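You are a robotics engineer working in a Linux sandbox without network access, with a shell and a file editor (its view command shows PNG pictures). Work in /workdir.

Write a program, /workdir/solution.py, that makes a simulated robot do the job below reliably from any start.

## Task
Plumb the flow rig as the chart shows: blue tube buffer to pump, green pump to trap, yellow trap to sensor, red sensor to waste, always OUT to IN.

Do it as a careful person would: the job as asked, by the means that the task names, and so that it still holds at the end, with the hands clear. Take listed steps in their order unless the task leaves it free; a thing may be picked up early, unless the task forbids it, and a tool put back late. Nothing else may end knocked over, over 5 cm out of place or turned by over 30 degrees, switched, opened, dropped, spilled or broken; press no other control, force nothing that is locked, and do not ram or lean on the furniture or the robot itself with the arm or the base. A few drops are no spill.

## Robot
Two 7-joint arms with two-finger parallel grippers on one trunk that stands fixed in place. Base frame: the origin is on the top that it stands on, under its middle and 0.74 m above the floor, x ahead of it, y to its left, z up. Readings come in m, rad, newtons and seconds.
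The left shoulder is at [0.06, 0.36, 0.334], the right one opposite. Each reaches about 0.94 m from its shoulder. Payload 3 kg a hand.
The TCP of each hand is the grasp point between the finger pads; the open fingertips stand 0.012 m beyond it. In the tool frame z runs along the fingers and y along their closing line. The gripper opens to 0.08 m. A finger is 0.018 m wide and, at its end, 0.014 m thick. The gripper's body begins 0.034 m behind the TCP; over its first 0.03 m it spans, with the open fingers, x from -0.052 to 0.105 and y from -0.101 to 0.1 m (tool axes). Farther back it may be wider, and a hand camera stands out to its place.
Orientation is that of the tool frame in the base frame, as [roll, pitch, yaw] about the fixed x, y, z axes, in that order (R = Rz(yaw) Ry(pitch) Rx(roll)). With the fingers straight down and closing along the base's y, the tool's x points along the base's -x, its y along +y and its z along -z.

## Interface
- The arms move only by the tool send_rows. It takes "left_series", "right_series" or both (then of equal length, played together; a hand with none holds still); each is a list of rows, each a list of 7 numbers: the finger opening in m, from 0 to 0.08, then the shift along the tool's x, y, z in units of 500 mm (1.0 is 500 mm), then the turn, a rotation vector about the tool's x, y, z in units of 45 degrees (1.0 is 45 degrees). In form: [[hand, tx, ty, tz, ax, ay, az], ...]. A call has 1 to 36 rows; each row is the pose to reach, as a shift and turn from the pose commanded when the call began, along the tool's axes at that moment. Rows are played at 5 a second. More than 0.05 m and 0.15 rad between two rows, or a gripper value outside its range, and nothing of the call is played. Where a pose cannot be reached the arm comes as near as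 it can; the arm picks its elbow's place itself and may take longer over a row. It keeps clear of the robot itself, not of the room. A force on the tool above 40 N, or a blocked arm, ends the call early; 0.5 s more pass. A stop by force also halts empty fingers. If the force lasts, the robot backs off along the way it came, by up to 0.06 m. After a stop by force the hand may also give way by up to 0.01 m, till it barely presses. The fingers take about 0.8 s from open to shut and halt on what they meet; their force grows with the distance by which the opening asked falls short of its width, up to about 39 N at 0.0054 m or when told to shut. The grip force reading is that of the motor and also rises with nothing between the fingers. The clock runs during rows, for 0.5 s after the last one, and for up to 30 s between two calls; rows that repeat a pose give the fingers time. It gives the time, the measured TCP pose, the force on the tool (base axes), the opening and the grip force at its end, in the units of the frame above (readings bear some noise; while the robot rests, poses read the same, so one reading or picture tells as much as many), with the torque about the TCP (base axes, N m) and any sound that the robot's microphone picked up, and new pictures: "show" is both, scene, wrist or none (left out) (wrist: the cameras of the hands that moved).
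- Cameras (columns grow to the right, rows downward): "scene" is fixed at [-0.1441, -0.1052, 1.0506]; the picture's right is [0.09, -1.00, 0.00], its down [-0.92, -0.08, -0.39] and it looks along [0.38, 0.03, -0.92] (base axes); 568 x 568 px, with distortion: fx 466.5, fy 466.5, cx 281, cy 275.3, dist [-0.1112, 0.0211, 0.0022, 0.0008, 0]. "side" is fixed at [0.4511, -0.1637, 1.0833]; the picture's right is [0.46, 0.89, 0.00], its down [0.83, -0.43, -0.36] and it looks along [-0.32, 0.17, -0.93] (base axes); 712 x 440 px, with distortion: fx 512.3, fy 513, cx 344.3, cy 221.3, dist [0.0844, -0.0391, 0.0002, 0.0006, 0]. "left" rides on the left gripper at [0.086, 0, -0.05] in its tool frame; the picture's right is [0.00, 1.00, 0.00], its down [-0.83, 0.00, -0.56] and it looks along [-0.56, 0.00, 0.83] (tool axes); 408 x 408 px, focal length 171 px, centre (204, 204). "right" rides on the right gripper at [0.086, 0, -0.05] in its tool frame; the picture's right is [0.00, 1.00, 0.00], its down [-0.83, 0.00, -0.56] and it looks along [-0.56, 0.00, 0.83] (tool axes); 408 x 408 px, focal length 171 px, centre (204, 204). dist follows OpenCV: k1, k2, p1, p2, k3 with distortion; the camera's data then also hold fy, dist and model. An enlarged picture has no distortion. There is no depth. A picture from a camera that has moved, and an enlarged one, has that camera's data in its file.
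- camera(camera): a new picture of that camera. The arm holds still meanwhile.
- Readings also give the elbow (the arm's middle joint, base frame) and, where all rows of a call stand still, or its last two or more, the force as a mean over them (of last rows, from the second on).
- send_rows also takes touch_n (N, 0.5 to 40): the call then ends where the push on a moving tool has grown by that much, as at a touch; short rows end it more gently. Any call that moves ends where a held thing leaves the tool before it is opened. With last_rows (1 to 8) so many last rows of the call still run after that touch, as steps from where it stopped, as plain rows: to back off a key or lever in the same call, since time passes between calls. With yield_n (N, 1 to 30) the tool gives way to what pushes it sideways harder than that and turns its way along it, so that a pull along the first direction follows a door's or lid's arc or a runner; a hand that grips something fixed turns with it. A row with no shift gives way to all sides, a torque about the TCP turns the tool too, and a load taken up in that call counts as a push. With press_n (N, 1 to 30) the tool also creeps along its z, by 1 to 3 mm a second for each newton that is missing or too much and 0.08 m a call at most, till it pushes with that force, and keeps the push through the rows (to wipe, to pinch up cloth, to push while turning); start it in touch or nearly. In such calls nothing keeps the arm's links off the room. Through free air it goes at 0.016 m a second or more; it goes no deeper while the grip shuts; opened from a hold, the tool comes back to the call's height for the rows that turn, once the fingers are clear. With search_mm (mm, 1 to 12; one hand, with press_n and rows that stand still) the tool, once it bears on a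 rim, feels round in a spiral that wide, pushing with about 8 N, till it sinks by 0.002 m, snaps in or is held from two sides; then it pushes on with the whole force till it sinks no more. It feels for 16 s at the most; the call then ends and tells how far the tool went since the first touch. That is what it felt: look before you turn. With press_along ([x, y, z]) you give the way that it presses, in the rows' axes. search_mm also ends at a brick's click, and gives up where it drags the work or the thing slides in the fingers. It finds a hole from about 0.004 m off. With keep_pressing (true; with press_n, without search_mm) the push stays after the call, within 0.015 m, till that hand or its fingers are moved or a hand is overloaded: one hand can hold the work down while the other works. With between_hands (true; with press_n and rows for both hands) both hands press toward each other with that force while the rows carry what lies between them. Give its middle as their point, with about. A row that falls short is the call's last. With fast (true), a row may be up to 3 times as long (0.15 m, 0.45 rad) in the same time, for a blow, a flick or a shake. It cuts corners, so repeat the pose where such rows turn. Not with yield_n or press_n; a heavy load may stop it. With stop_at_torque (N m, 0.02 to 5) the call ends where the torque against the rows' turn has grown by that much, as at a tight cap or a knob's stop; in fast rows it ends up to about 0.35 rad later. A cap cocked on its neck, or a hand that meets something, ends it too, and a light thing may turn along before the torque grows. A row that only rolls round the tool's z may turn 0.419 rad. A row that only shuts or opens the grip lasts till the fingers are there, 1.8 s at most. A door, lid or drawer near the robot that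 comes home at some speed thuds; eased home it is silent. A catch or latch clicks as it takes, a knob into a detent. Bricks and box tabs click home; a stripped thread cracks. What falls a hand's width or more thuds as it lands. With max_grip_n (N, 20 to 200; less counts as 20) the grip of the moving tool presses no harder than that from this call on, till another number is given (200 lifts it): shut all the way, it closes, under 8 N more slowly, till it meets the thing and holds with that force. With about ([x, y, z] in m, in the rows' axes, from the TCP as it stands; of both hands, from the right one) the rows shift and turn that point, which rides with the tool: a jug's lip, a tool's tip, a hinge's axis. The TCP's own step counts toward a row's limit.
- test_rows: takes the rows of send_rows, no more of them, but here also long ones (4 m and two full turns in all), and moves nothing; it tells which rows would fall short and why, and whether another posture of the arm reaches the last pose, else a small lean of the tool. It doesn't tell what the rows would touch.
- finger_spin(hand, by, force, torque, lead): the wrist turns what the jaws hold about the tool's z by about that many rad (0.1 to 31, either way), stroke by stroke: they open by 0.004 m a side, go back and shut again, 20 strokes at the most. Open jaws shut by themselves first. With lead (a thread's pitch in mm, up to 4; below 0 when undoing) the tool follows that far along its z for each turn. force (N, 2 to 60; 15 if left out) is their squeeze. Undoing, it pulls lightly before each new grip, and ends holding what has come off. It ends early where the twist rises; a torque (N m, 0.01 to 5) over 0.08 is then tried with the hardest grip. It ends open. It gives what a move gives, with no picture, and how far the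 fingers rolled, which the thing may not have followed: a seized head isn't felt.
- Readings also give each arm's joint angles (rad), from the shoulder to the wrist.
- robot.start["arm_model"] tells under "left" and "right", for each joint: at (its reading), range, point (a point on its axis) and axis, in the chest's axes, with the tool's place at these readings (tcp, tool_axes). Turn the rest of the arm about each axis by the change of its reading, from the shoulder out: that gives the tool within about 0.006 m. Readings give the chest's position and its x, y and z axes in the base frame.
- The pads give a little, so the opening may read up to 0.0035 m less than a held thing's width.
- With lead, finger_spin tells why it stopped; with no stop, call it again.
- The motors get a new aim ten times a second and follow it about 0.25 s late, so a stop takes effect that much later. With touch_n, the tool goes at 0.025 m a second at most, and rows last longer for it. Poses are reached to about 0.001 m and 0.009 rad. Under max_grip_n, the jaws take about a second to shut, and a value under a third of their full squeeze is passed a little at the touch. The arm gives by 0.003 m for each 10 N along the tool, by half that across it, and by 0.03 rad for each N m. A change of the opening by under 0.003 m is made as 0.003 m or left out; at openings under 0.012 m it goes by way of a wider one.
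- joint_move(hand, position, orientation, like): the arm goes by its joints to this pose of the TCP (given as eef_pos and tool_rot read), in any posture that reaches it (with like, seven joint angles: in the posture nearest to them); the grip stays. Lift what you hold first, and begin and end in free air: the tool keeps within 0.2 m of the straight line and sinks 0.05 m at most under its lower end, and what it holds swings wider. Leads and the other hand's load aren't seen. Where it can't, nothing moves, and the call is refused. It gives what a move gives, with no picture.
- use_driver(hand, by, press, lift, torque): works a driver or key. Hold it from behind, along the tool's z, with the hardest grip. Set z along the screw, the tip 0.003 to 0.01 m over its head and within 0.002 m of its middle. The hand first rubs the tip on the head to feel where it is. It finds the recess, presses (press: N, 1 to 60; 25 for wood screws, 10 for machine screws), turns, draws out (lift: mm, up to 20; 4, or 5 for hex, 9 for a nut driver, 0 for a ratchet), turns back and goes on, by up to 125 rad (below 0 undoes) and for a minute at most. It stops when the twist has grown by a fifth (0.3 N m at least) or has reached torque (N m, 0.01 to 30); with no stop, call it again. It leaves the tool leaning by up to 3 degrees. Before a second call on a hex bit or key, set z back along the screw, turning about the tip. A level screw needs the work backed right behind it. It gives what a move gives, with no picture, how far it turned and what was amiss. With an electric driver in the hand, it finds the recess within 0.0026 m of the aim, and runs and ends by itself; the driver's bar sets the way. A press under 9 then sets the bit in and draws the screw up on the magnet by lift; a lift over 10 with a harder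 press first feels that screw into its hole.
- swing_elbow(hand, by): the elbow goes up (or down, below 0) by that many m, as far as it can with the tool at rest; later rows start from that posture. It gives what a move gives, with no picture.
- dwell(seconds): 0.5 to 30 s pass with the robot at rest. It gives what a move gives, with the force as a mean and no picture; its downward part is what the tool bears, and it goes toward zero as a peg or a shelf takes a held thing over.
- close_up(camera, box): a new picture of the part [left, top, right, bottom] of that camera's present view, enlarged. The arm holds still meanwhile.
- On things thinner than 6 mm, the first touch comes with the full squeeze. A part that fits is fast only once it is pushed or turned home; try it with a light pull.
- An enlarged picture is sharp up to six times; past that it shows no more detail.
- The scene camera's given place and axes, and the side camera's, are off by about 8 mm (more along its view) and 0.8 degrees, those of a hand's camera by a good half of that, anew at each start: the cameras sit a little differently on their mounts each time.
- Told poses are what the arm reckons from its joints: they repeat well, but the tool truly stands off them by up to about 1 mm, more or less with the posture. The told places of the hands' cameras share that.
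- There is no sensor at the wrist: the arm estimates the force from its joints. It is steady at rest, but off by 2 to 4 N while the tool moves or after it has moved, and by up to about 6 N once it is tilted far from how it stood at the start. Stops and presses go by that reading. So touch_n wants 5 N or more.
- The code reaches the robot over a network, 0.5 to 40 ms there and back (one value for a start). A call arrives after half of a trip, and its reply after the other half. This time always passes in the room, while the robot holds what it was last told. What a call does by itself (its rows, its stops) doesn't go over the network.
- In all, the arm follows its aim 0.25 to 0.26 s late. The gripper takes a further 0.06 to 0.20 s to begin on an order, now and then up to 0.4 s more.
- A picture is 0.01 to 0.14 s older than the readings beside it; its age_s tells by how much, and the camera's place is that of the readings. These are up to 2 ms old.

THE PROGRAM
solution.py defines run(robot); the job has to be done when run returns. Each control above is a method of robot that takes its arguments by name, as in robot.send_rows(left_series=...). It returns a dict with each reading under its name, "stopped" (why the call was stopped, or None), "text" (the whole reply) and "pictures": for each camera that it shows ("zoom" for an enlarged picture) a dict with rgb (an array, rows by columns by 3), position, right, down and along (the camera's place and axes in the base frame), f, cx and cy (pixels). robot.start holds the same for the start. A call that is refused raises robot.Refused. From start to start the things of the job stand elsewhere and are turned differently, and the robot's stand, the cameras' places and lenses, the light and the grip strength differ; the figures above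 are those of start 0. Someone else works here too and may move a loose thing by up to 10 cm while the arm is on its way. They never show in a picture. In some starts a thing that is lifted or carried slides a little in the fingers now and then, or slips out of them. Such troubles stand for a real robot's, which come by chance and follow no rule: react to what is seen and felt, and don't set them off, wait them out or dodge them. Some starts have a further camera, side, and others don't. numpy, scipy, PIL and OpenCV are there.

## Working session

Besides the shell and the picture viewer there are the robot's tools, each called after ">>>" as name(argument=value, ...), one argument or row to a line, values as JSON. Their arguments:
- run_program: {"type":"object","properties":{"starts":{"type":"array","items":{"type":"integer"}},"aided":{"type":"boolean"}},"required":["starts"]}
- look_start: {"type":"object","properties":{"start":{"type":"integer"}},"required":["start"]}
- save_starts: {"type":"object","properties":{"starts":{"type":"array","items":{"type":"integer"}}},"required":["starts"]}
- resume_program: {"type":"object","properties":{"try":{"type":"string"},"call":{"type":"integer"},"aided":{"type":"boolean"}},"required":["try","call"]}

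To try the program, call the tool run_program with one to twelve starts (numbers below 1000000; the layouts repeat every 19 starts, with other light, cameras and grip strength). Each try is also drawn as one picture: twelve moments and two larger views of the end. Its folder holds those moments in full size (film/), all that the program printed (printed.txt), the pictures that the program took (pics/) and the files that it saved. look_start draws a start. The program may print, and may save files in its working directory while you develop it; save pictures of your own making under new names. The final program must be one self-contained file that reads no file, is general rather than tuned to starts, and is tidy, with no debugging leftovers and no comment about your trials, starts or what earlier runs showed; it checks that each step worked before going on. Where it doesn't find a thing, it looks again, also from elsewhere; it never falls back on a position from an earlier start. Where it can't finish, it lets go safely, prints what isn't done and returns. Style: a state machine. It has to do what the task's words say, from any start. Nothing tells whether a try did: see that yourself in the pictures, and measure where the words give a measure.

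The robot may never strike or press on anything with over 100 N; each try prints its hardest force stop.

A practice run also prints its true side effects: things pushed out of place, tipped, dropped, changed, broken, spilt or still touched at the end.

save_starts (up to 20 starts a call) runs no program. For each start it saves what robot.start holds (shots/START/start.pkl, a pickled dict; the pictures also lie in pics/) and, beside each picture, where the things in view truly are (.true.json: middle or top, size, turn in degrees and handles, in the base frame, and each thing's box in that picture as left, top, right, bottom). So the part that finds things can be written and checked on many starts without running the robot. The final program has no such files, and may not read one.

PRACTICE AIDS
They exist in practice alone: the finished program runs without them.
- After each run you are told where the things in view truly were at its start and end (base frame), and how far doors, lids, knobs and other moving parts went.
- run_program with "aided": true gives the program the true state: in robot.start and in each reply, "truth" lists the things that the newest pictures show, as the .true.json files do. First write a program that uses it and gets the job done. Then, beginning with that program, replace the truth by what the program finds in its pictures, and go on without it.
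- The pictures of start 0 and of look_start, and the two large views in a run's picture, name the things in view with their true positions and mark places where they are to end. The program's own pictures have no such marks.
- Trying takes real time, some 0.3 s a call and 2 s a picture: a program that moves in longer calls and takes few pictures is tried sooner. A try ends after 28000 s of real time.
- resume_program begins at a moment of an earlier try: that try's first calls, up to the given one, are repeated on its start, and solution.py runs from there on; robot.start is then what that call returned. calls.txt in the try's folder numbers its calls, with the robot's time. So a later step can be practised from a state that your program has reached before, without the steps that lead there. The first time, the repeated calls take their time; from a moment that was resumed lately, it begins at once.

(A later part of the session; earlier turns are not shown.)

View /workdir/v/sc0.png

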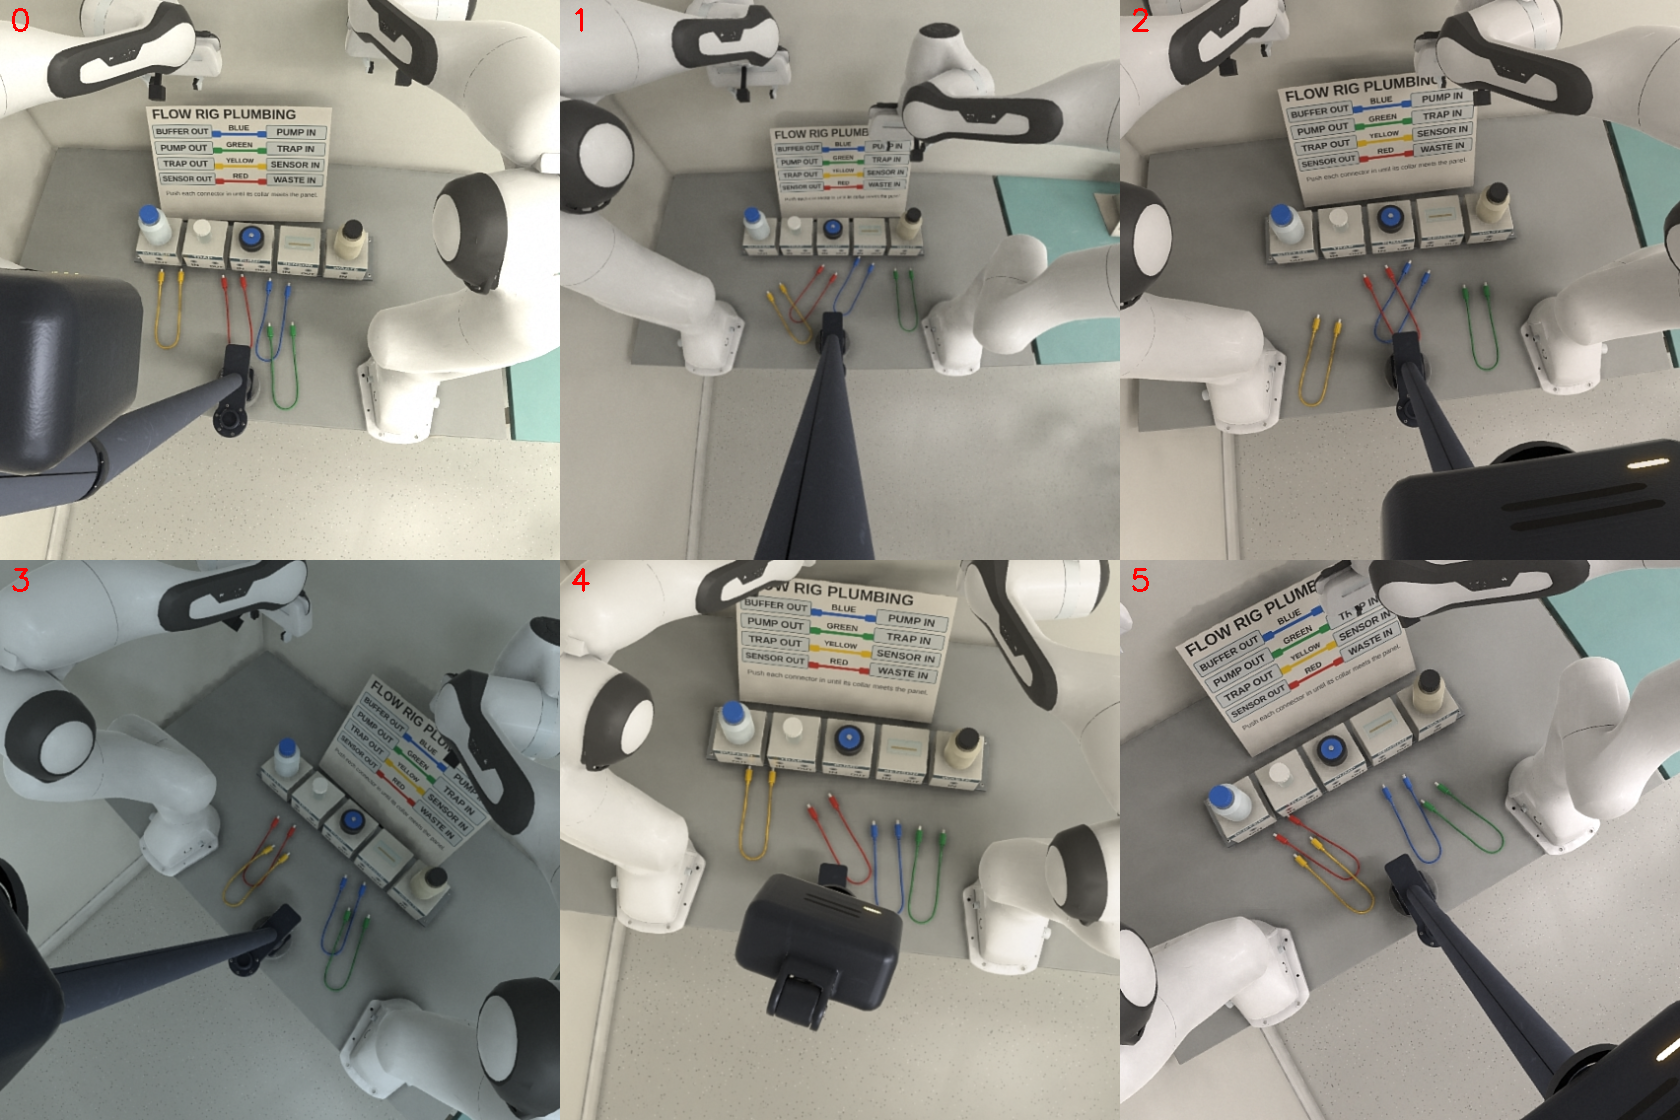

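View /workdir/v/sc6.png

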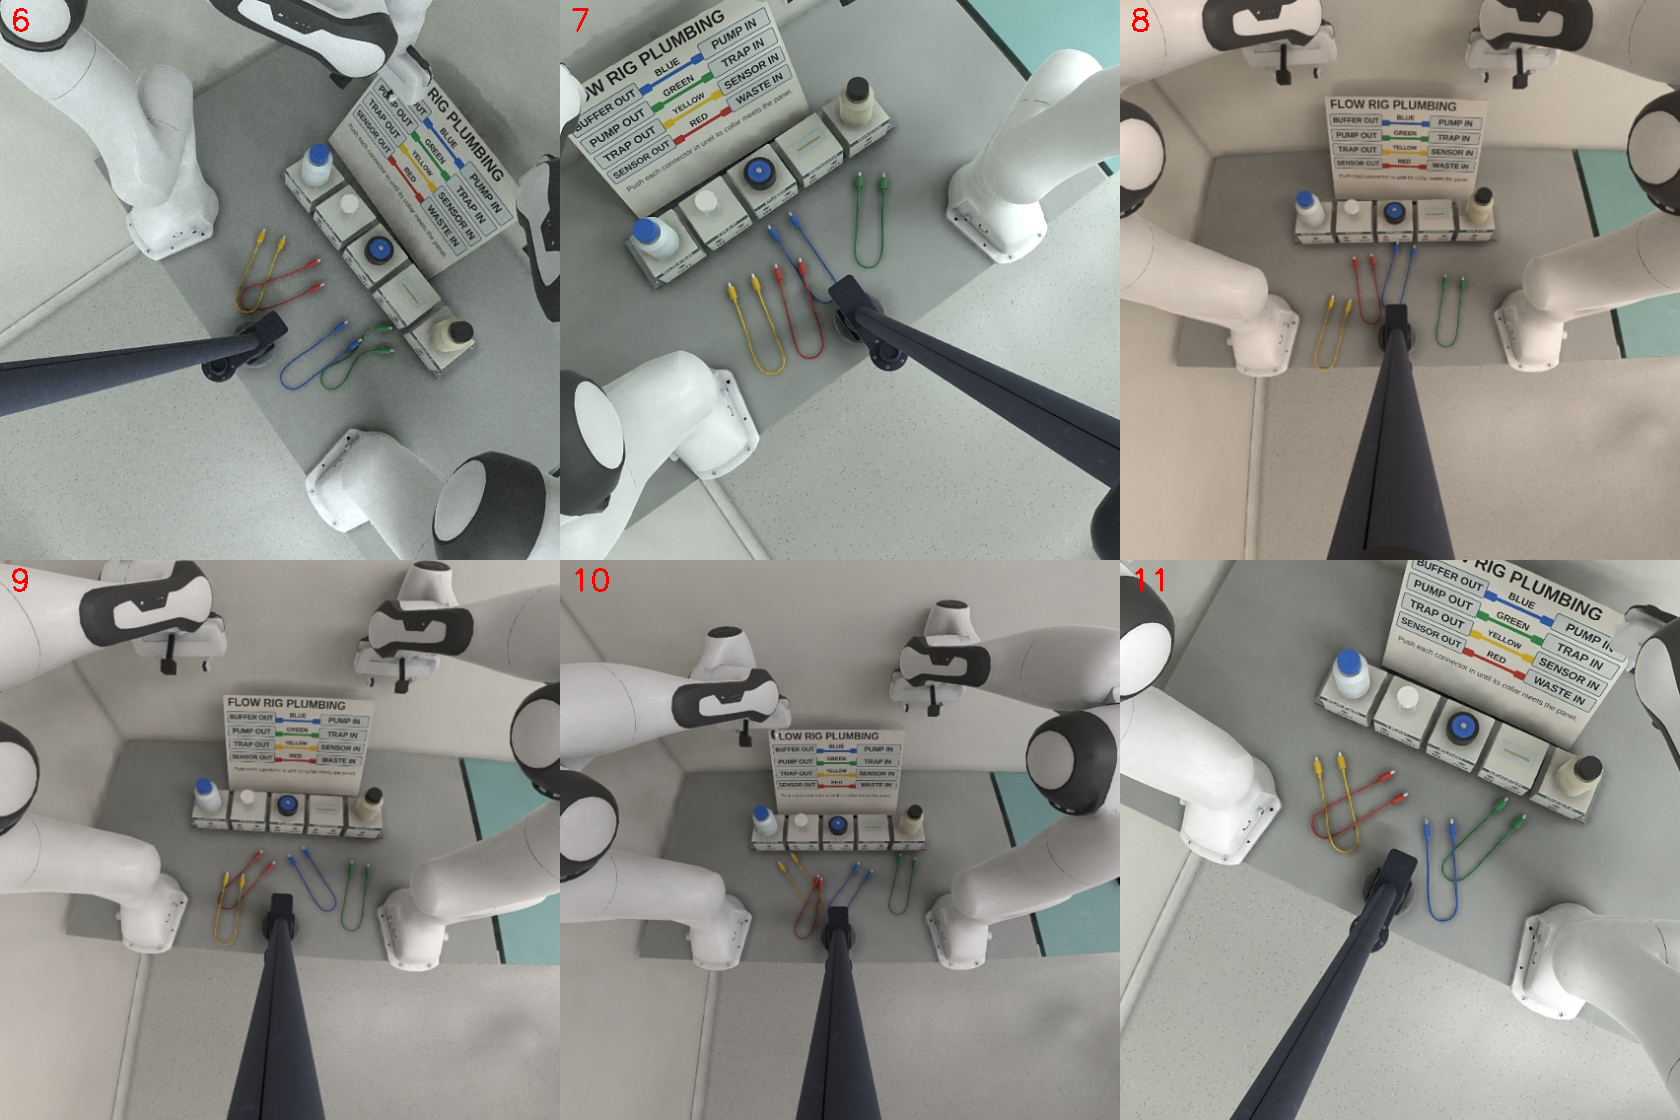

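View /workdir/v/sc12.png

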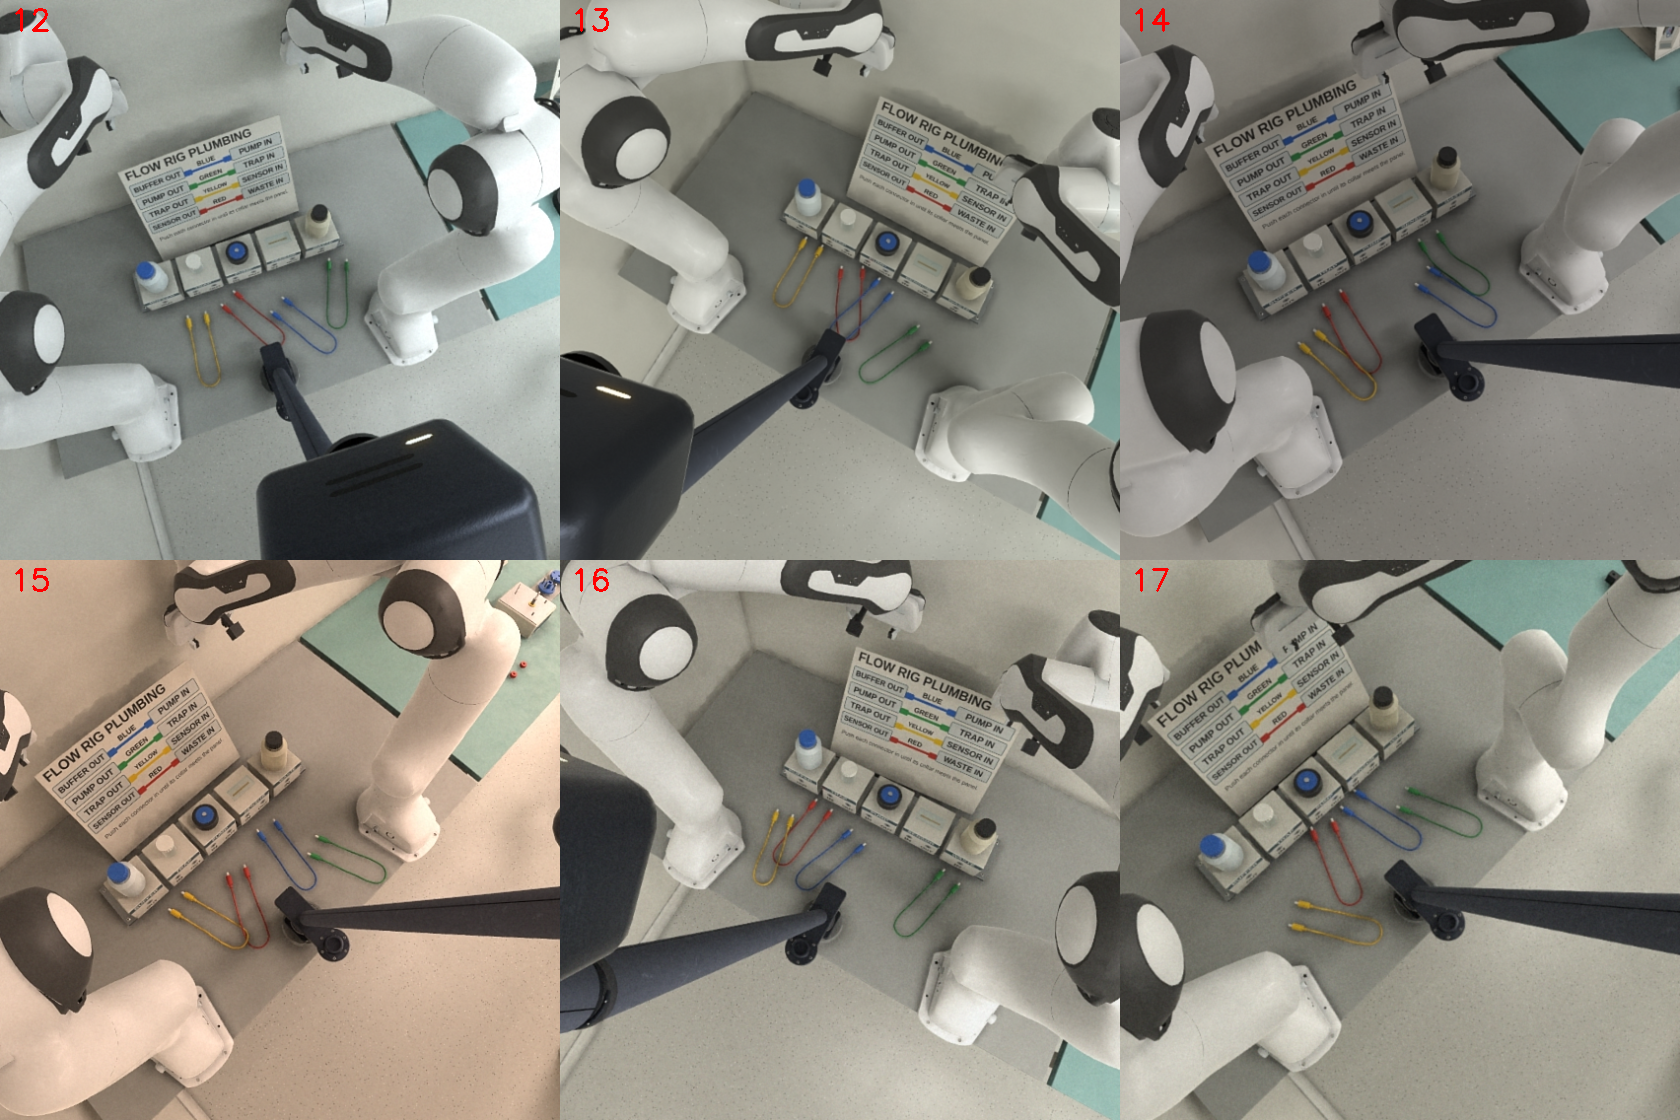

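```bash
cd /workdir && python3 -c "
import json
for i in range(19):
    T={}
    for c in ['scene','side']:
        for t in json.load(open(f'shots/{i}/pics/000_{c}.true.json'))['things']:
            T[(t['name'],tuple(t['centre']))]=t
    print(i)
    for t in T.values():
        if 'tube' not in t['name']: print('   ',t['name'],t['centre'],t['yaw'],t['tilt'],t['foot_top_z'])
"
```

```text
0
    yellow connector [0.249, 0.223, 0.007] -84.0 90 [0.0, 0.013]
    yellow connector [0.254, 0.173, 0.007] -84.0 90 [0.0, 0.013]
    red connector [0.247, 0.064, 0.007] -75.0 90 [0.0, 0.013]
    red connector [0.253, 0.018, 0.007] -75.0 90 [0.0, 0.013]
    blue connector [0.248, -0.047, 0.007] -92.0 90 [0.0, 0.013]
    blue connector [0.239, -0.093, 0.007] -94.0 90 [0.0, 0.013]
    green connector [0.134, -0.059, 0.007] -80.0 87 [-0.001, 0.015]
    green connector [0.141, -0.112, 0.007] -82.0 90 [0.0, 0.013]
    plumbing chart [0.519, 0.045, 0.133] -86.0 0 [0.0, 0.265]
1
    yellow connector [0.142, 0.193, 0.007] -60.0 90 [0.0, 0.013]
    yellow connector [0.17, 0.155, 0.007] -57.0 88 [-0.001, 0.015]
    red connector [0.232, 0.041, 0.007] -123.0 90 [0.0, 0.013]
    red connector [0.204, -0.001, 0.007] -123.0 90 [0.0, 0.013]
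    blue connector [0.26, -0.076, 0.007] -117.0 90 [0.0, 0.013]
    blue connector [0.237, -0.121, 0.007] -117.0 90 [0.0, 0.013]
    green connector [0.215, -0.199, 0.007] -88.0 90 [0.0, 0.013]
    green connector [0.217, -0.249, 0.007] -88.0 90 [0.0, 0.013]
    plumbing chart [0.517, -0.031, 0.133] -88.0 0 [0.0, 0.265]
2
    yellow connector [0.131, 0.192, 0.007] -108.0 90 [0.0, 0.013]
    yellow connector [0.115, 0.145, 0.007] -108.0 90 [0.0, 0.013]
    red connector [0.214, 0.067, 0.007] -71.0 87 [-0.001, 0.015]
    red connector [0.231, 0.014, 0.007] -70.0 87 [-0.001, 0.015]
    blue connector [0.238, -0.027, 0.006] -124.0 90 [-0.001, 0.014]
    blue connector [0.209, -0.068, 0.006] -123.0 90 [-0.001, 0.014]
    green connector [0.162, -0.155, 0.007] -90.0 90 [0.0, 0.013]
    green connector [0.163, -0.205, 0.007] -90.0 90 [0.0, 0.013]
    plumbing chart [0.522, -0.006, 0.133] -88.0 0 [0.0, 0.265]
3
    yellow connector [0.151, 0.167, 0.007] -99.0 87 [-0.001, 0.015]
    yellow connector [0.164, 0.122, 0.007] -92.0 88 [-0.001, 0.015]
    red connector [0.218, 0.208, 0.007] -74.0 90 [0.0, 0.013]
    red connector [0.23, 0.159, 0.007] -75.0 90 [0.0, 0.013]
    blue connector [0.225, -0.03, 0.007] -67.0 90 [0.0, 0.013]
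    blue connector [0.244, -0.076, 0.007] -67.0 90 [0.0, 0.013]
    green connector [0.17, -0.092, 0.007] -67.0 89 [-0.001, 0.014]
    green connector [0.19, -0.138, 0.007] -66.0 90 [0.0, 0.013]
    plumbing chart [0.511, 0.031, 0.133] -93.0 0 [0.0, 0.265]
4
    yellow connector [0.259, 0.204, 0.007] -88.0 90 [0.0, 0.013]
    yellow connector [0.261, 0.154, 0.007] -88.0 90 [0.0, 0.013]
    red connector [0.193, 0.059, 0.007] -55.0 90 [0.0, 0.013]
    red connector [0.221, 0.018, 0.007] -55.0 90 [0.0, 0.013]
    blue connector [0.17, -0.073, 0.007] -81.0 90 [0.0, 0.013]
    blue connector [0.177, -0.122, 0.007] -81.0 90 [0.0, 0.013]
    green connector [0.17, -0.166, 0.007] -92.0 90 [0.0, 0.013]
    green connector [0.169, -0.216, 0.007] -92.0 90 [0.0, 0.013]
    plumbing chart [0.52, 0.038, 0.133] -90.0 0 [0.0, 0.265]
5
    yellow connector [0.179, 0.173, 0.007] -73.0 90 [0.0, 0.013]
    yellow connector [0.195, 0.126, 0.007] -73.0 89 [-0.001, 0.014]
    red connector [0.242, 0.188, 0.007] -62.0 90 [0.0, 0.013]
    red connector [0.265, 0.143, 0.007] -62.0 90 [0.0, 0.013]
    blue connector [0.216, -0.059, 0.007] -94.0 90 [0.0, 0.013]
    blue connector [0.213, -0.109, 0.007] -94.0 90 [0.0, 0.013]
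    green connector [0.145, -0.123, 0.007] -68.0 90 [0.0, 0.013]
    green connector [0.164, -0.169, 0.007] -68.0 90 [0.0, 0.013]
    plumbing chart [0.532, -0.052, 0.133] -91.0 0 [0.0, 0.265]
6
    yellow connector [0.157, 0.195, 0.007] -57.0 90 [0.0, 0.013]
    yellow connector [0.185, 0.154, 0.007] -59.0 90 [0.0, 0.013]
    red connector [0.216, 0.074, 0.007] -99.0 90 [-0.001, 0.014]
    red connector [0.187, 0.024, 0.007] -99.0 90 [-0.001, 0.014]
    blue connector [0.179, -0.079, 0.007] -89.0 90 [0.0, 0.013]
    blue connector [0.18, -0.129, 0.007] -89.0 90 [0.0, 0.013]
    green connector [0.255, -0.138, 0.007] -124.0 90 [0.0, 0.013]
    green connector [0.228, -0.179, 0.007] -124.0 90 [0.0, 0.013]
    plumbing chart [0.519, 0.09, 0.133] -94.0 0 [0.0, 0.265]
7
    yellow connector [0.189, 0.176, 0.007] -105.0 90 [0.0, 0.013]
    yellow connector [0.177, 0.128, 0.007] -105.0 90 [0.0, 0.013]
    red connector [0.167, 0.081, 0.007] -110.0 90 [0.0, 0.013]
    red connector [0.149, 0.035, 0.007] -111.0 89 [0.0, 0.014]
    blue connector [0.239, 0.041, 0.007] -92.0 90 [0.0, 0.013]
    blue connector [0.237, -0.009, 0.007] -92.0 90 [0.0, 0.013]
    green connector [0.228, -0.165, 0.007] -128.0 90 [0.0, 0.013]
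    green connector [0.197, -0.204, 0.007] -128.0 90 [0.0, 0.013]
    plumbing chart [0.513, 0.035, 0.133] -92.0 0 [0.0, 0.265]
8
    yellow connector [0.104, 0.18, 0.007] -104.0 90 [0.0, 0.013]
    yellow connector [0.092, 0.131, 0.007] -104.0 90 [0.0, 0.013]
    red connector [0.217, 0.116, 0.007] -82.0 90 [0.0, 0.013]
    red connector [0.225, 0.067, 0.007] -82.0 90 [0.0, 0.013]
    blue connector [0.262, -0.002, 0.007] -105.0 90 [0.0, 0.013]
    blue connector [0.249, -0.051, 0.007] -105.0 90 [0.0, 0.013]
    green connector [0.159, -0.136, 0.007] -101.0 90 [0.0, 0.013]
    green connector [0.149, -0.185, 0.007] -101.0 90 [0.0, 0.013]
    plumbing chart [0.516, -0.032, 0.133] -93.0 0 [0.0, 0.265]
9
    yellow connector [0.126, 0.165, 0.007] -95.0 87 [0.0, 0.014]
    yellow connector [0.124, 0.117, 0.007] -92.0 88 [0.0, 0.014]
    red connector [0.203, 0.08, 0.007] -128.0 90 [0.0, 0.013]
    red connector [0.172, 0.04, 0.007] -128.0 90 [0.0, 0.013]
    blue connector [0.195, -0.022, 0.007] -57.0 90 [0.0, 0.013]
    blue connector [0.222, -0.064, 0.007] -57.0 90 [0.0, 0.013]
    green connector [0.185, -0.195, 0.007] -100.0 90 [0.0, 0.013]
    green connector [0.176, -0.244, 0.007] -100.0 90 [0.0, 0.013]
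    plumbing chart [0.522, -0.015, 0.133] -89.0 0 [0.0, 0.265]
10
    yellow connector [0.225, 0.185, 0.007] -56.0 90 [0.0, 0.013]
    yellow connector [0.255, 0.145, 0.007] -55.0 90 [0.0, 0.013]
    red connector [0.177, 0.071, 0.007] -110.0 88 [0.0, 0.014]
    red connector [0.165, 0.057, 0.007] -97.0 87 [-0.001, 0.015]
    blue connector [0.221, -0.057, 0.007] -122.0 90 [0.0, 0.013]
    blue connector [0.195, -0.099, 0.007] -127.0 90 [0.0, 0.013]
    green connector [0.248, -0.203, 0.007] -106.0 90 [0.0, 0.013]
    green connector [0.234, -0.251, 0.007] -106.0 90 [0.0, 0.013]
    plumbing chart [0.514, 0.004, 0.133] -90.0 0 [0.0, 0.265]
11
    yellow connector [0.165, 0.233, 0.007] -54.0 90 [-0.001, 0.014]
    yellow connector [0.194, 0.194, 0.007] -53.0 87 [-0.001, 0.016]
    red connector [0.204, 0.102, 0.007] -126.0 90 [-0.001, 0.014]
    red connector [0.174, 0.059, 0.007] -125.0 87 [-0.001, 0.015]
    blue connector [0.14, -0.018, 0.007] -63.0 90 [0.0, 0.013]
    blue connector [0.162, -0.063, 0.007] -63.0 89 [-0.001, 0.014]
    green connector [0.246, -0.13, 0.007] -110.0 90 [0.0, 0.013]
    green connector [0.229, -0.177, 0.007] -110.0 90 [0.0, 0.013]
    plumbing chart [0.508, -0.004, 0.133] -91.0 0 [0.0, 0.265]
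12
    yellow connector [0.215, 0.185, 0.007] -95.0 90 [0.0, 0.013]
    yellow connector [0.21, 0.135, 0.007] -95.0 90 [0.0, 0.013]
    red connector [0.217, 0.077, 0.007] -60.0 90 [0.0, 0.013]
    red connector [0.242, 0.033, 0.007] -60.0 90 [0.0, 0.013]
    blue connector [0.154, -0.046, 0.007] -58.0 90 [0.0, 0.013]
    blue connector [0.18, -0.088, 0.007] -58.0 90 [0.0, 0.013]
    green connector [0.24, -0.234, 0.007] -112.0 90 [0.0, 0.013]
    green connector [0.221, -0.281, 0.007] -112.0 90 [0.0, 0.013]
    plumbing chart [0.514, 0.0, 0.133] -87.0 0 [0.0, 0.265]
13
    yellow connector [0.254, 0.206, 0.007] -88.0 90 [0.0, 0.013]
    yellow connector [0.255, 0.156, 0.007] -88.0 90 [0.0, 0.013]
    red connector [0.229, 0.076, 0.007] -69.0 90 [0.0, 0.013]
    red connector [0.257, 0.026, 0.007] -66.0 90 [0.0, 0.013]
    blue connector [0.25, -0.016, 0.007] -104.0 88 [0.0, 0.014]
    blue connector [0.233, -0.063, 0.007] -105.0 89 [0.0, 0.014]
    green connector [0.188, -0.158, 0.007] -117.0 90 [0.0, 0.013]
    green connector [0.166, -0.203, 0.007] -117.0 90 [0.0, 0.013]
    plumbing chart [0.528, -0.038, 0.133] -91.0 0 [0.0, 0.265]
14
    yellow connector [0.175, 0.243, 0.007] -72.0 90 [-0.001, 0.014]
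    yellow connector [0.182, 0.199, 0.007] -70.0 90 [-0.001, 0.014]
    red connector [0.223, 0.161, 0.007] -95.0 90 [0.0, 0.014]
    red connector [0.23, 0.109, 0.007] -91.0 90 [0.0, 0.013]
    blue connector [0.151, -0.053, 0.007] -66.0 90 [0.0, 0.013]
    blue connector [0.171, -0.099, 0.007] -66.0 90 [0.0, 0.013]
    green connector [0.239, -0.11, 0.007] -95.0 90 [0.0, 0.013]
    green connector [0.235, -0.16, 0.007] -95.0 90 [0.0, 0.013]
    plumbing chart [0.507, -0.003, 0.133] -91.0 0 [0.0, 0.265]
15
    yellow connector [0.229, 0.199, 0.007] -73.0 90 [-0.001, 0.014]
    yellow connector [0.238, 0.149, 0.007] -74.0 90 [-0.001, 0.014]
    red connector [0.2, 0.053, 0.007] -118.0 88 [0.0, 0.014]
    red connector [0.185, 0.009, 0.007] -115.0 90 [0.0, 0.013]
    blue connector [0.228, -0.082, 0.007] -99.0 90 [0.0, 0.013]
    blue connector [0.22, -0.131, 0.007] -99.0 90 [0.0, 0.013]
    green connector [0.097, -0.139, 0.007] -69.0 90 [0.0, 0.013]
    green connector [0.114, -0.186, 0.007] -69.0 90 [0.0, 0.013]
    plumbing chart [0.526, 0.012, 0.133] -89.0 0 [0.0, 0.265]
16
    yellow connector [0.174, 0.243, 0.007] -77.0 90 [0.0, 0.013]
    yellow connector [0.181, 0.2, 0.007] -75.0 89 [-0.001, 0.014]
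    red connector [0.25, 0.175, 0.007] -96.0 90 [0.0, 0.013]
    red connector [0.244, 0.126, 0.007] -97.0 90 [0.0, 0.013]
    blue connector [0.223, 0.057, 0.007] -110.0 90 [0.0, 0.013]
    blue connector [0.206, 0.01, 0.007] -110.0 90 [0.0, 0.013]
    green connector [0.243, -0.196, 0.007] -106.0 90 [0.0, 0.013]
    green connector [0.23, -0.244, 0.007] -106.0 90 [0.0, 0.013]
    plumbing chart [0.517, 0.011, 0.133] -86.0 0 [0.0, 0.265]
17
    yellow connector [0.135, 0.224, 0.007] -57.0 90 [0.0, 0.013]
    yellow connector [0.162, 0.182, 0.007] -57.0 90 [0.0, 0.013]
    red connector [0.262, 0.062, 0.007] -111.0 90 [0.0, 0.013]
    red connector [0.244, 0.015, 0.007] -111.0 90 [0.0, 0.013]
    blue connector [0.25, -0.03, 0.007] -78.0 90 [0.0, 0.013]
    blue connector [0.26, -0.079, 0.007] -78.0 90 [0.0, 0.013]
    green connector [0.162, -0.125, 0.007] -67.0 90 [0.0, 0.013]
    green connector [0.181, -0.171, 0.007] -67.0 90 [0.0, 0.013]
    plumbing chart [0.512, -0.054, 0.133] -90.0 0 [0.0, 0.265]
18
    yellow connector [0.117, 0.181, 0.007] -80.0 90 [0.0, 0.013]
    yellow connector [0.125, 0.132, 0.007] -80.0 90 [0.0, 0.013]
    red connector [0.222, 0.113, 0.007] -60.0 90 [0.0, 0.013]
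    red connector [0.247, 0.07, 0.007] -60.0 90 [0.0, 0.013]
    blue connector [0.146, -0.036, 0.006] -55.0 90 [-0.001, 0.014]
    blue connector [0.175, -0.077, 0.007] -55.0 90 [-0.001, 0.014]
    green connector [0.207, -0.201, 0.007] -124.0 90 [-0.001, 0.014]
    green connector [0.179, -0.242, 0.007] -124.0 90 [-0.001, 0.014]
    plumbing chart [0.517, -0.01, 0.133] -93.0 0 [0.0, 0.265]
```

```bash
cd /workdir && cat > solution.py <<'EOF'
import numpy as np, cv2
def run(robot):
    print([m for m in dir(robot) if not m.startswith('_')])
    print(robot.start.get('truth'))
    r=robot.close_up(camera='scene', box=[130,190,260,320]); print(r['text']); print({k:v for k,v in r['pictures']['zoom'].items() if k!='rgb'}, r['pictures']['zoom']['rgb'].shape)
    r=robot.close_up(camera='scene', box=[230,210,380,330]); print({k:v for k,v in r['pictures']['zoom'].items() if k!='rgb'}, r['pictures']['zoom']['rgb'].shape)
    r=robot.close_up(camera='scene', box=[180,40,300,460]); print({k:v for k,v in r['pictures']['zoom'].items() if k!='rgb'}, r['pictures']['zoom']['rgb'].shape)
    r=robot.close_up(camera='left', box=[100,200,308,408]); print({k:v for k,v in r['pictures']['zoom'].items() if k!='rgb'}, r['pictures']['zoom']['rgb'].shape)
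    r=robot.camera(camera='left'); print(r['text'], r.keys())
EOF
```

```text
(no output)
```

>>> run_program(
  starts=[0],
  aided=true,
)

```text
start 0: the program ran to its end; ended at 0 s after 5 calls; force stops 0; side effects: none; picture: runs/002_start0/film.png
truly, at the start (base frame, m): yellow tube middle [0.148, 0.188, 0.003]; yellow connector middle [0.249, 0.223, 0.007], turned -84.0 degrees; yellow connector middle [0.254, 0.173, 0.007], turned -84.0 degrees; red tube middle [0.149, 0.017, 0.003]; red connector middle [0.247, 0.064, 0.007], turned -75.0 degrees; red connector middle [0.253, 0.018, 0.007], turned -75.0 degrees; blue tube middle [0.14, -0.062, 0.003]; blue connector middle [0.248, -0.047, 0.007], turned -92.0 degrees; blue connector middle [0.239, -0.093, 0.007], turned -94.0 degrees; green tube middle [0.035, -0.101, 0.004]; green connector middle [0.134, -0.059, 0.007], turned -80.0 degrees; green connector middle [0.141, -0.112, 0.007], turned -82.0 degrees; plumbing chart middle [0.519, 0.045, 0.133], turned -86.0 degrees
truly, at the end (base frame, m): yellow tube middle [0.148, 0.188, 0.003]; yellow connector middle [0.249, 0.223, 0.007], turned -84.0 degrees; yellow connector middle [0.254, 0.173, 0.007], turned -84.0 degrees; red tube middle [0.149, 0.017, 0.003]; red connector middle [0.247, 0.064, 0.007], turned -75.0 degrees; red connector middle [0.253, 0.018, 0.007], turned -75.0 degrees; blue tube middle [0.14, -0.062, 0.003]; blue connector middle [0.248, -0.047, 0.007], turned -92.0 degrees; blue connector middle [0.239, -0.093, 0.007], turned -94.0 degrees; green tube middle [0.035, -0.101, 0.004]; green connector middle [0.134, -0.059, 0.007], turned -80.0 degrees; green connector middle [0.141, -0.112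, 0.007], turned -82.0 degrees; plumbing chart middle [0.519, 0.045, 0.133], turned -86.0 degrees
 connector', 'centre': [0.247, 0.064, 0.007], 'size': [0.013, 0.013, 0.042], 'yaw': -75.0, 'tilt': 90, 'foot_top_z': [0.0, 0.013]}, {'name': 'red connector', 'centre': [0.253, 0.018, 0.007], 'size': [0.013, 0.013, 0.042], 'yaw': -75.0, 'tilt': 90, 'foot_top_z': [0.0, 0.013]}, {'name': 'blue tube', 'centre': [0.14, -0.062, 0.003], 'corners': [[0.229, -0.046, 0.007], [0.074, -0.038, 0.002], [0.071, -0.072, 0.002], [0.221, -0.092, 0.007]], 'top_z': 0.007}, {'name': 'blue connector', 'centre': [0.248, -0.047, 0.007], 'size': [0.013, 0.013, 0.042], 'yaw': -92.0, 'tilt': 90, 'foot_top_z': [0.0, 0.013]}, {'name': 'blue connector', 'centre': [0.239, -0.093, 0.007], 'size': [0.013, 0.013, 0.042], 'yaw': -94.0, 'tilt': 90, 'foot_top_z': [0.0, 0.013]}, {'name': 'green tube', 'centre': [0.035, -0.101, 0.004], 'corners': [[0.122, -0.115, 0.007], [0.115, -0.063, 0.008], [-0.034, -0.091, 0.002], [-0.028, -0.129, 0.002]], 'top_z': 0.008}, {'name': 'green connector', 'centre': [0.134, -0.059, 0.007], 'size': [0.013, 0.013, 0.042], 'yaw': -80.0, 'tilt': 87, 'foot_top_z': [-0.001, 0.015]}, {'name': 'green connector', 'centre': [0.141, -0.112, 0.007], 'size': [0.013, 0.013, 0.042], 'yaw': -82.0, 'tilt': 90, 'foot_top_z': [0.0, 0.013]}, {'name': 'plumbing chart', 'centre': [0.519, 0.045, 0.133], 'size': [0.42, 0.193, 0.265], 'yaw': -86.0, 'tilt': 0, 'foot_top_z': [0.0, 0.265]}]
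4.28 times; it has an f, cx and cy of its own
{'position': array([-0.1441, -0.1052,  1.0506]), 'right': array([ 0.0901, -0.9959,  0.    ]), 'down': array([-0.9189, -0.0832, -0.3855]), 'along': array([ 0.384 ,  0.0347, -0.9227]), 'f': 1997.7, 'cx': 657.7, 'cy': 373.2, 'age_s': 0.109} (568, 568, 3)
{'position': array([-0.1441, -0.1052,  1.0506]), 'right': array([ 0.0901, -0.9959,  0.    ]), 'down': array([-0.9189, -0.0832, -0.3855]), 'along': array([ 0.384 ,  0.0347, -0.9227]), 'f': 1754.7, 'cx': 192.6, 'cy': 304.4, 'age_s': 0.093} (568, 568, 3)
{'position': array([-0.1441, -0.1052,  1.0506]), 'right': array([ 0.0901, -0.9959,  0.    ]), 'down': array([-0.9189, -0.0832, -0.3855]), 'along': array([ 0.384 ,  0.0347, -0.9227]), 'f': 611.9, 'cx': 340.0, 'cy': 320.7, 'age_s': 0.076} (568, 568, 3)
{'position': array([0.439 , 0.1643, 0.4267]), 'right': array([-0.0014,  1.    , -0.0015]), 'down': array([0.8267, 0.002 , 0.5627]), 'along': array([ 5.627e-01, -5.000e-04, -8.267e-01]), 'f': 335.8, 'cx': 204.0, 'cy': 7.8, 'age_s': 0.041} (408, 408, 3)
taken dict_keys(['stopped', 'text', 'taken', 'truth', 'pictures'])
```

```bash
cd /workdir && ls -R runs/002_start0 && head -c 900 runs/002_start0/printed.txt; cat runs/002_start0/calls.txt; python3 -c "
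import cv2,glob,numpy as np
f=sorted(glob.glob('runs/002_start0/pics/*zoom*.png'));print(f)
a=[cv2.resize(cv2.imread(x),(800,800),interpolation=cv2.INTER_CUBIC) for x in f]
cv2.imwrite('v/a.png',np.vstack([np.hstack(a[:2]),np.hstack(a[2:4])]))"
```

```text
runs/002_start0:
calls.txt
film
film.png
pics
printed.txt
solution.py

runs/002_start0/film:
00_0s.png
01_0s.png
02_0s.png
03_0s.png
04_0s.png
05_0s.png
06_0s.png
07_0s.png
08_0s.png
09_0s.png
10_0s.png
11_0s.png

runs/002_start0/pics:
000_left.json
000_left.png
000_right.json
000_right.png
000_scene.json
000_scene.png
000_side.json
000_side.png
001_zoom.json
001_zoom.png
002_zoom.json
002_zoom.png
003_zoom.json
003_zoom.png
004_zoom.json
004_zoom.png
005_left.json
005_left.png
['Refused', 'start']
[{'name': 'yellow tube', 'centre': [0.148, 0.188, 0.003], 'corners': [[0.235, 0.171, 0.007], [0.231, 0.221, 0.007], [0.079, 0.196, 0.002], [0.084, 0.162, 0.002]], 'top_z': 0.007}, {'name': 'yellow connector', 'centre': [0.249, 0.223, 0.007], 'size': [0.013, 0.013, 0.042], 'yaw': -84.0, 'tilt': 90, 'foot_top_z': [0.0, 0.013]}, {'name': 'yellow connector', 'centre': [0.254, 0.173, 0.007], 'size': [0.013, 0.013, 0.042], 'yaw': -84.0, 'tilt': 90, 'foot_top_z': [0.0, 0.013]}, {'name': 'red tube', 'centre': [0.149, 0.017, 0.003], 'corners': [[0.235, 0.013, 0.007], [0.229, 0.059, 0.007], [0.079, 0.02, 0.002], [0.087, -0.014, 0.002]], 'top_z': 0.007}, {'name': 'red connector', 'centre': [0.247, 0.064, 0.007], 'size': [0.013, 0.013, 0.042], 'yaw': -75.0, 'tilt': 90, 'foot_top_z': [0.0, 0.013]}, {'name': 'red connector', 'centre': [0.253, 0.018, 0.007], 'size': [0.013, 0.013, 1 0.1 s close_up
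2 0.1 s close_up
3 0.2 s close_up
4 0.2 s close_up
5 0.3 s camera
['runs/002_start0/pics/001_zoom.png', 'runs/002_start0/pics/002_zoom.png', 'runs/002_start0/pics/003_zoom.png', 'runs/002_start0/pics/004_zoom.png']
```

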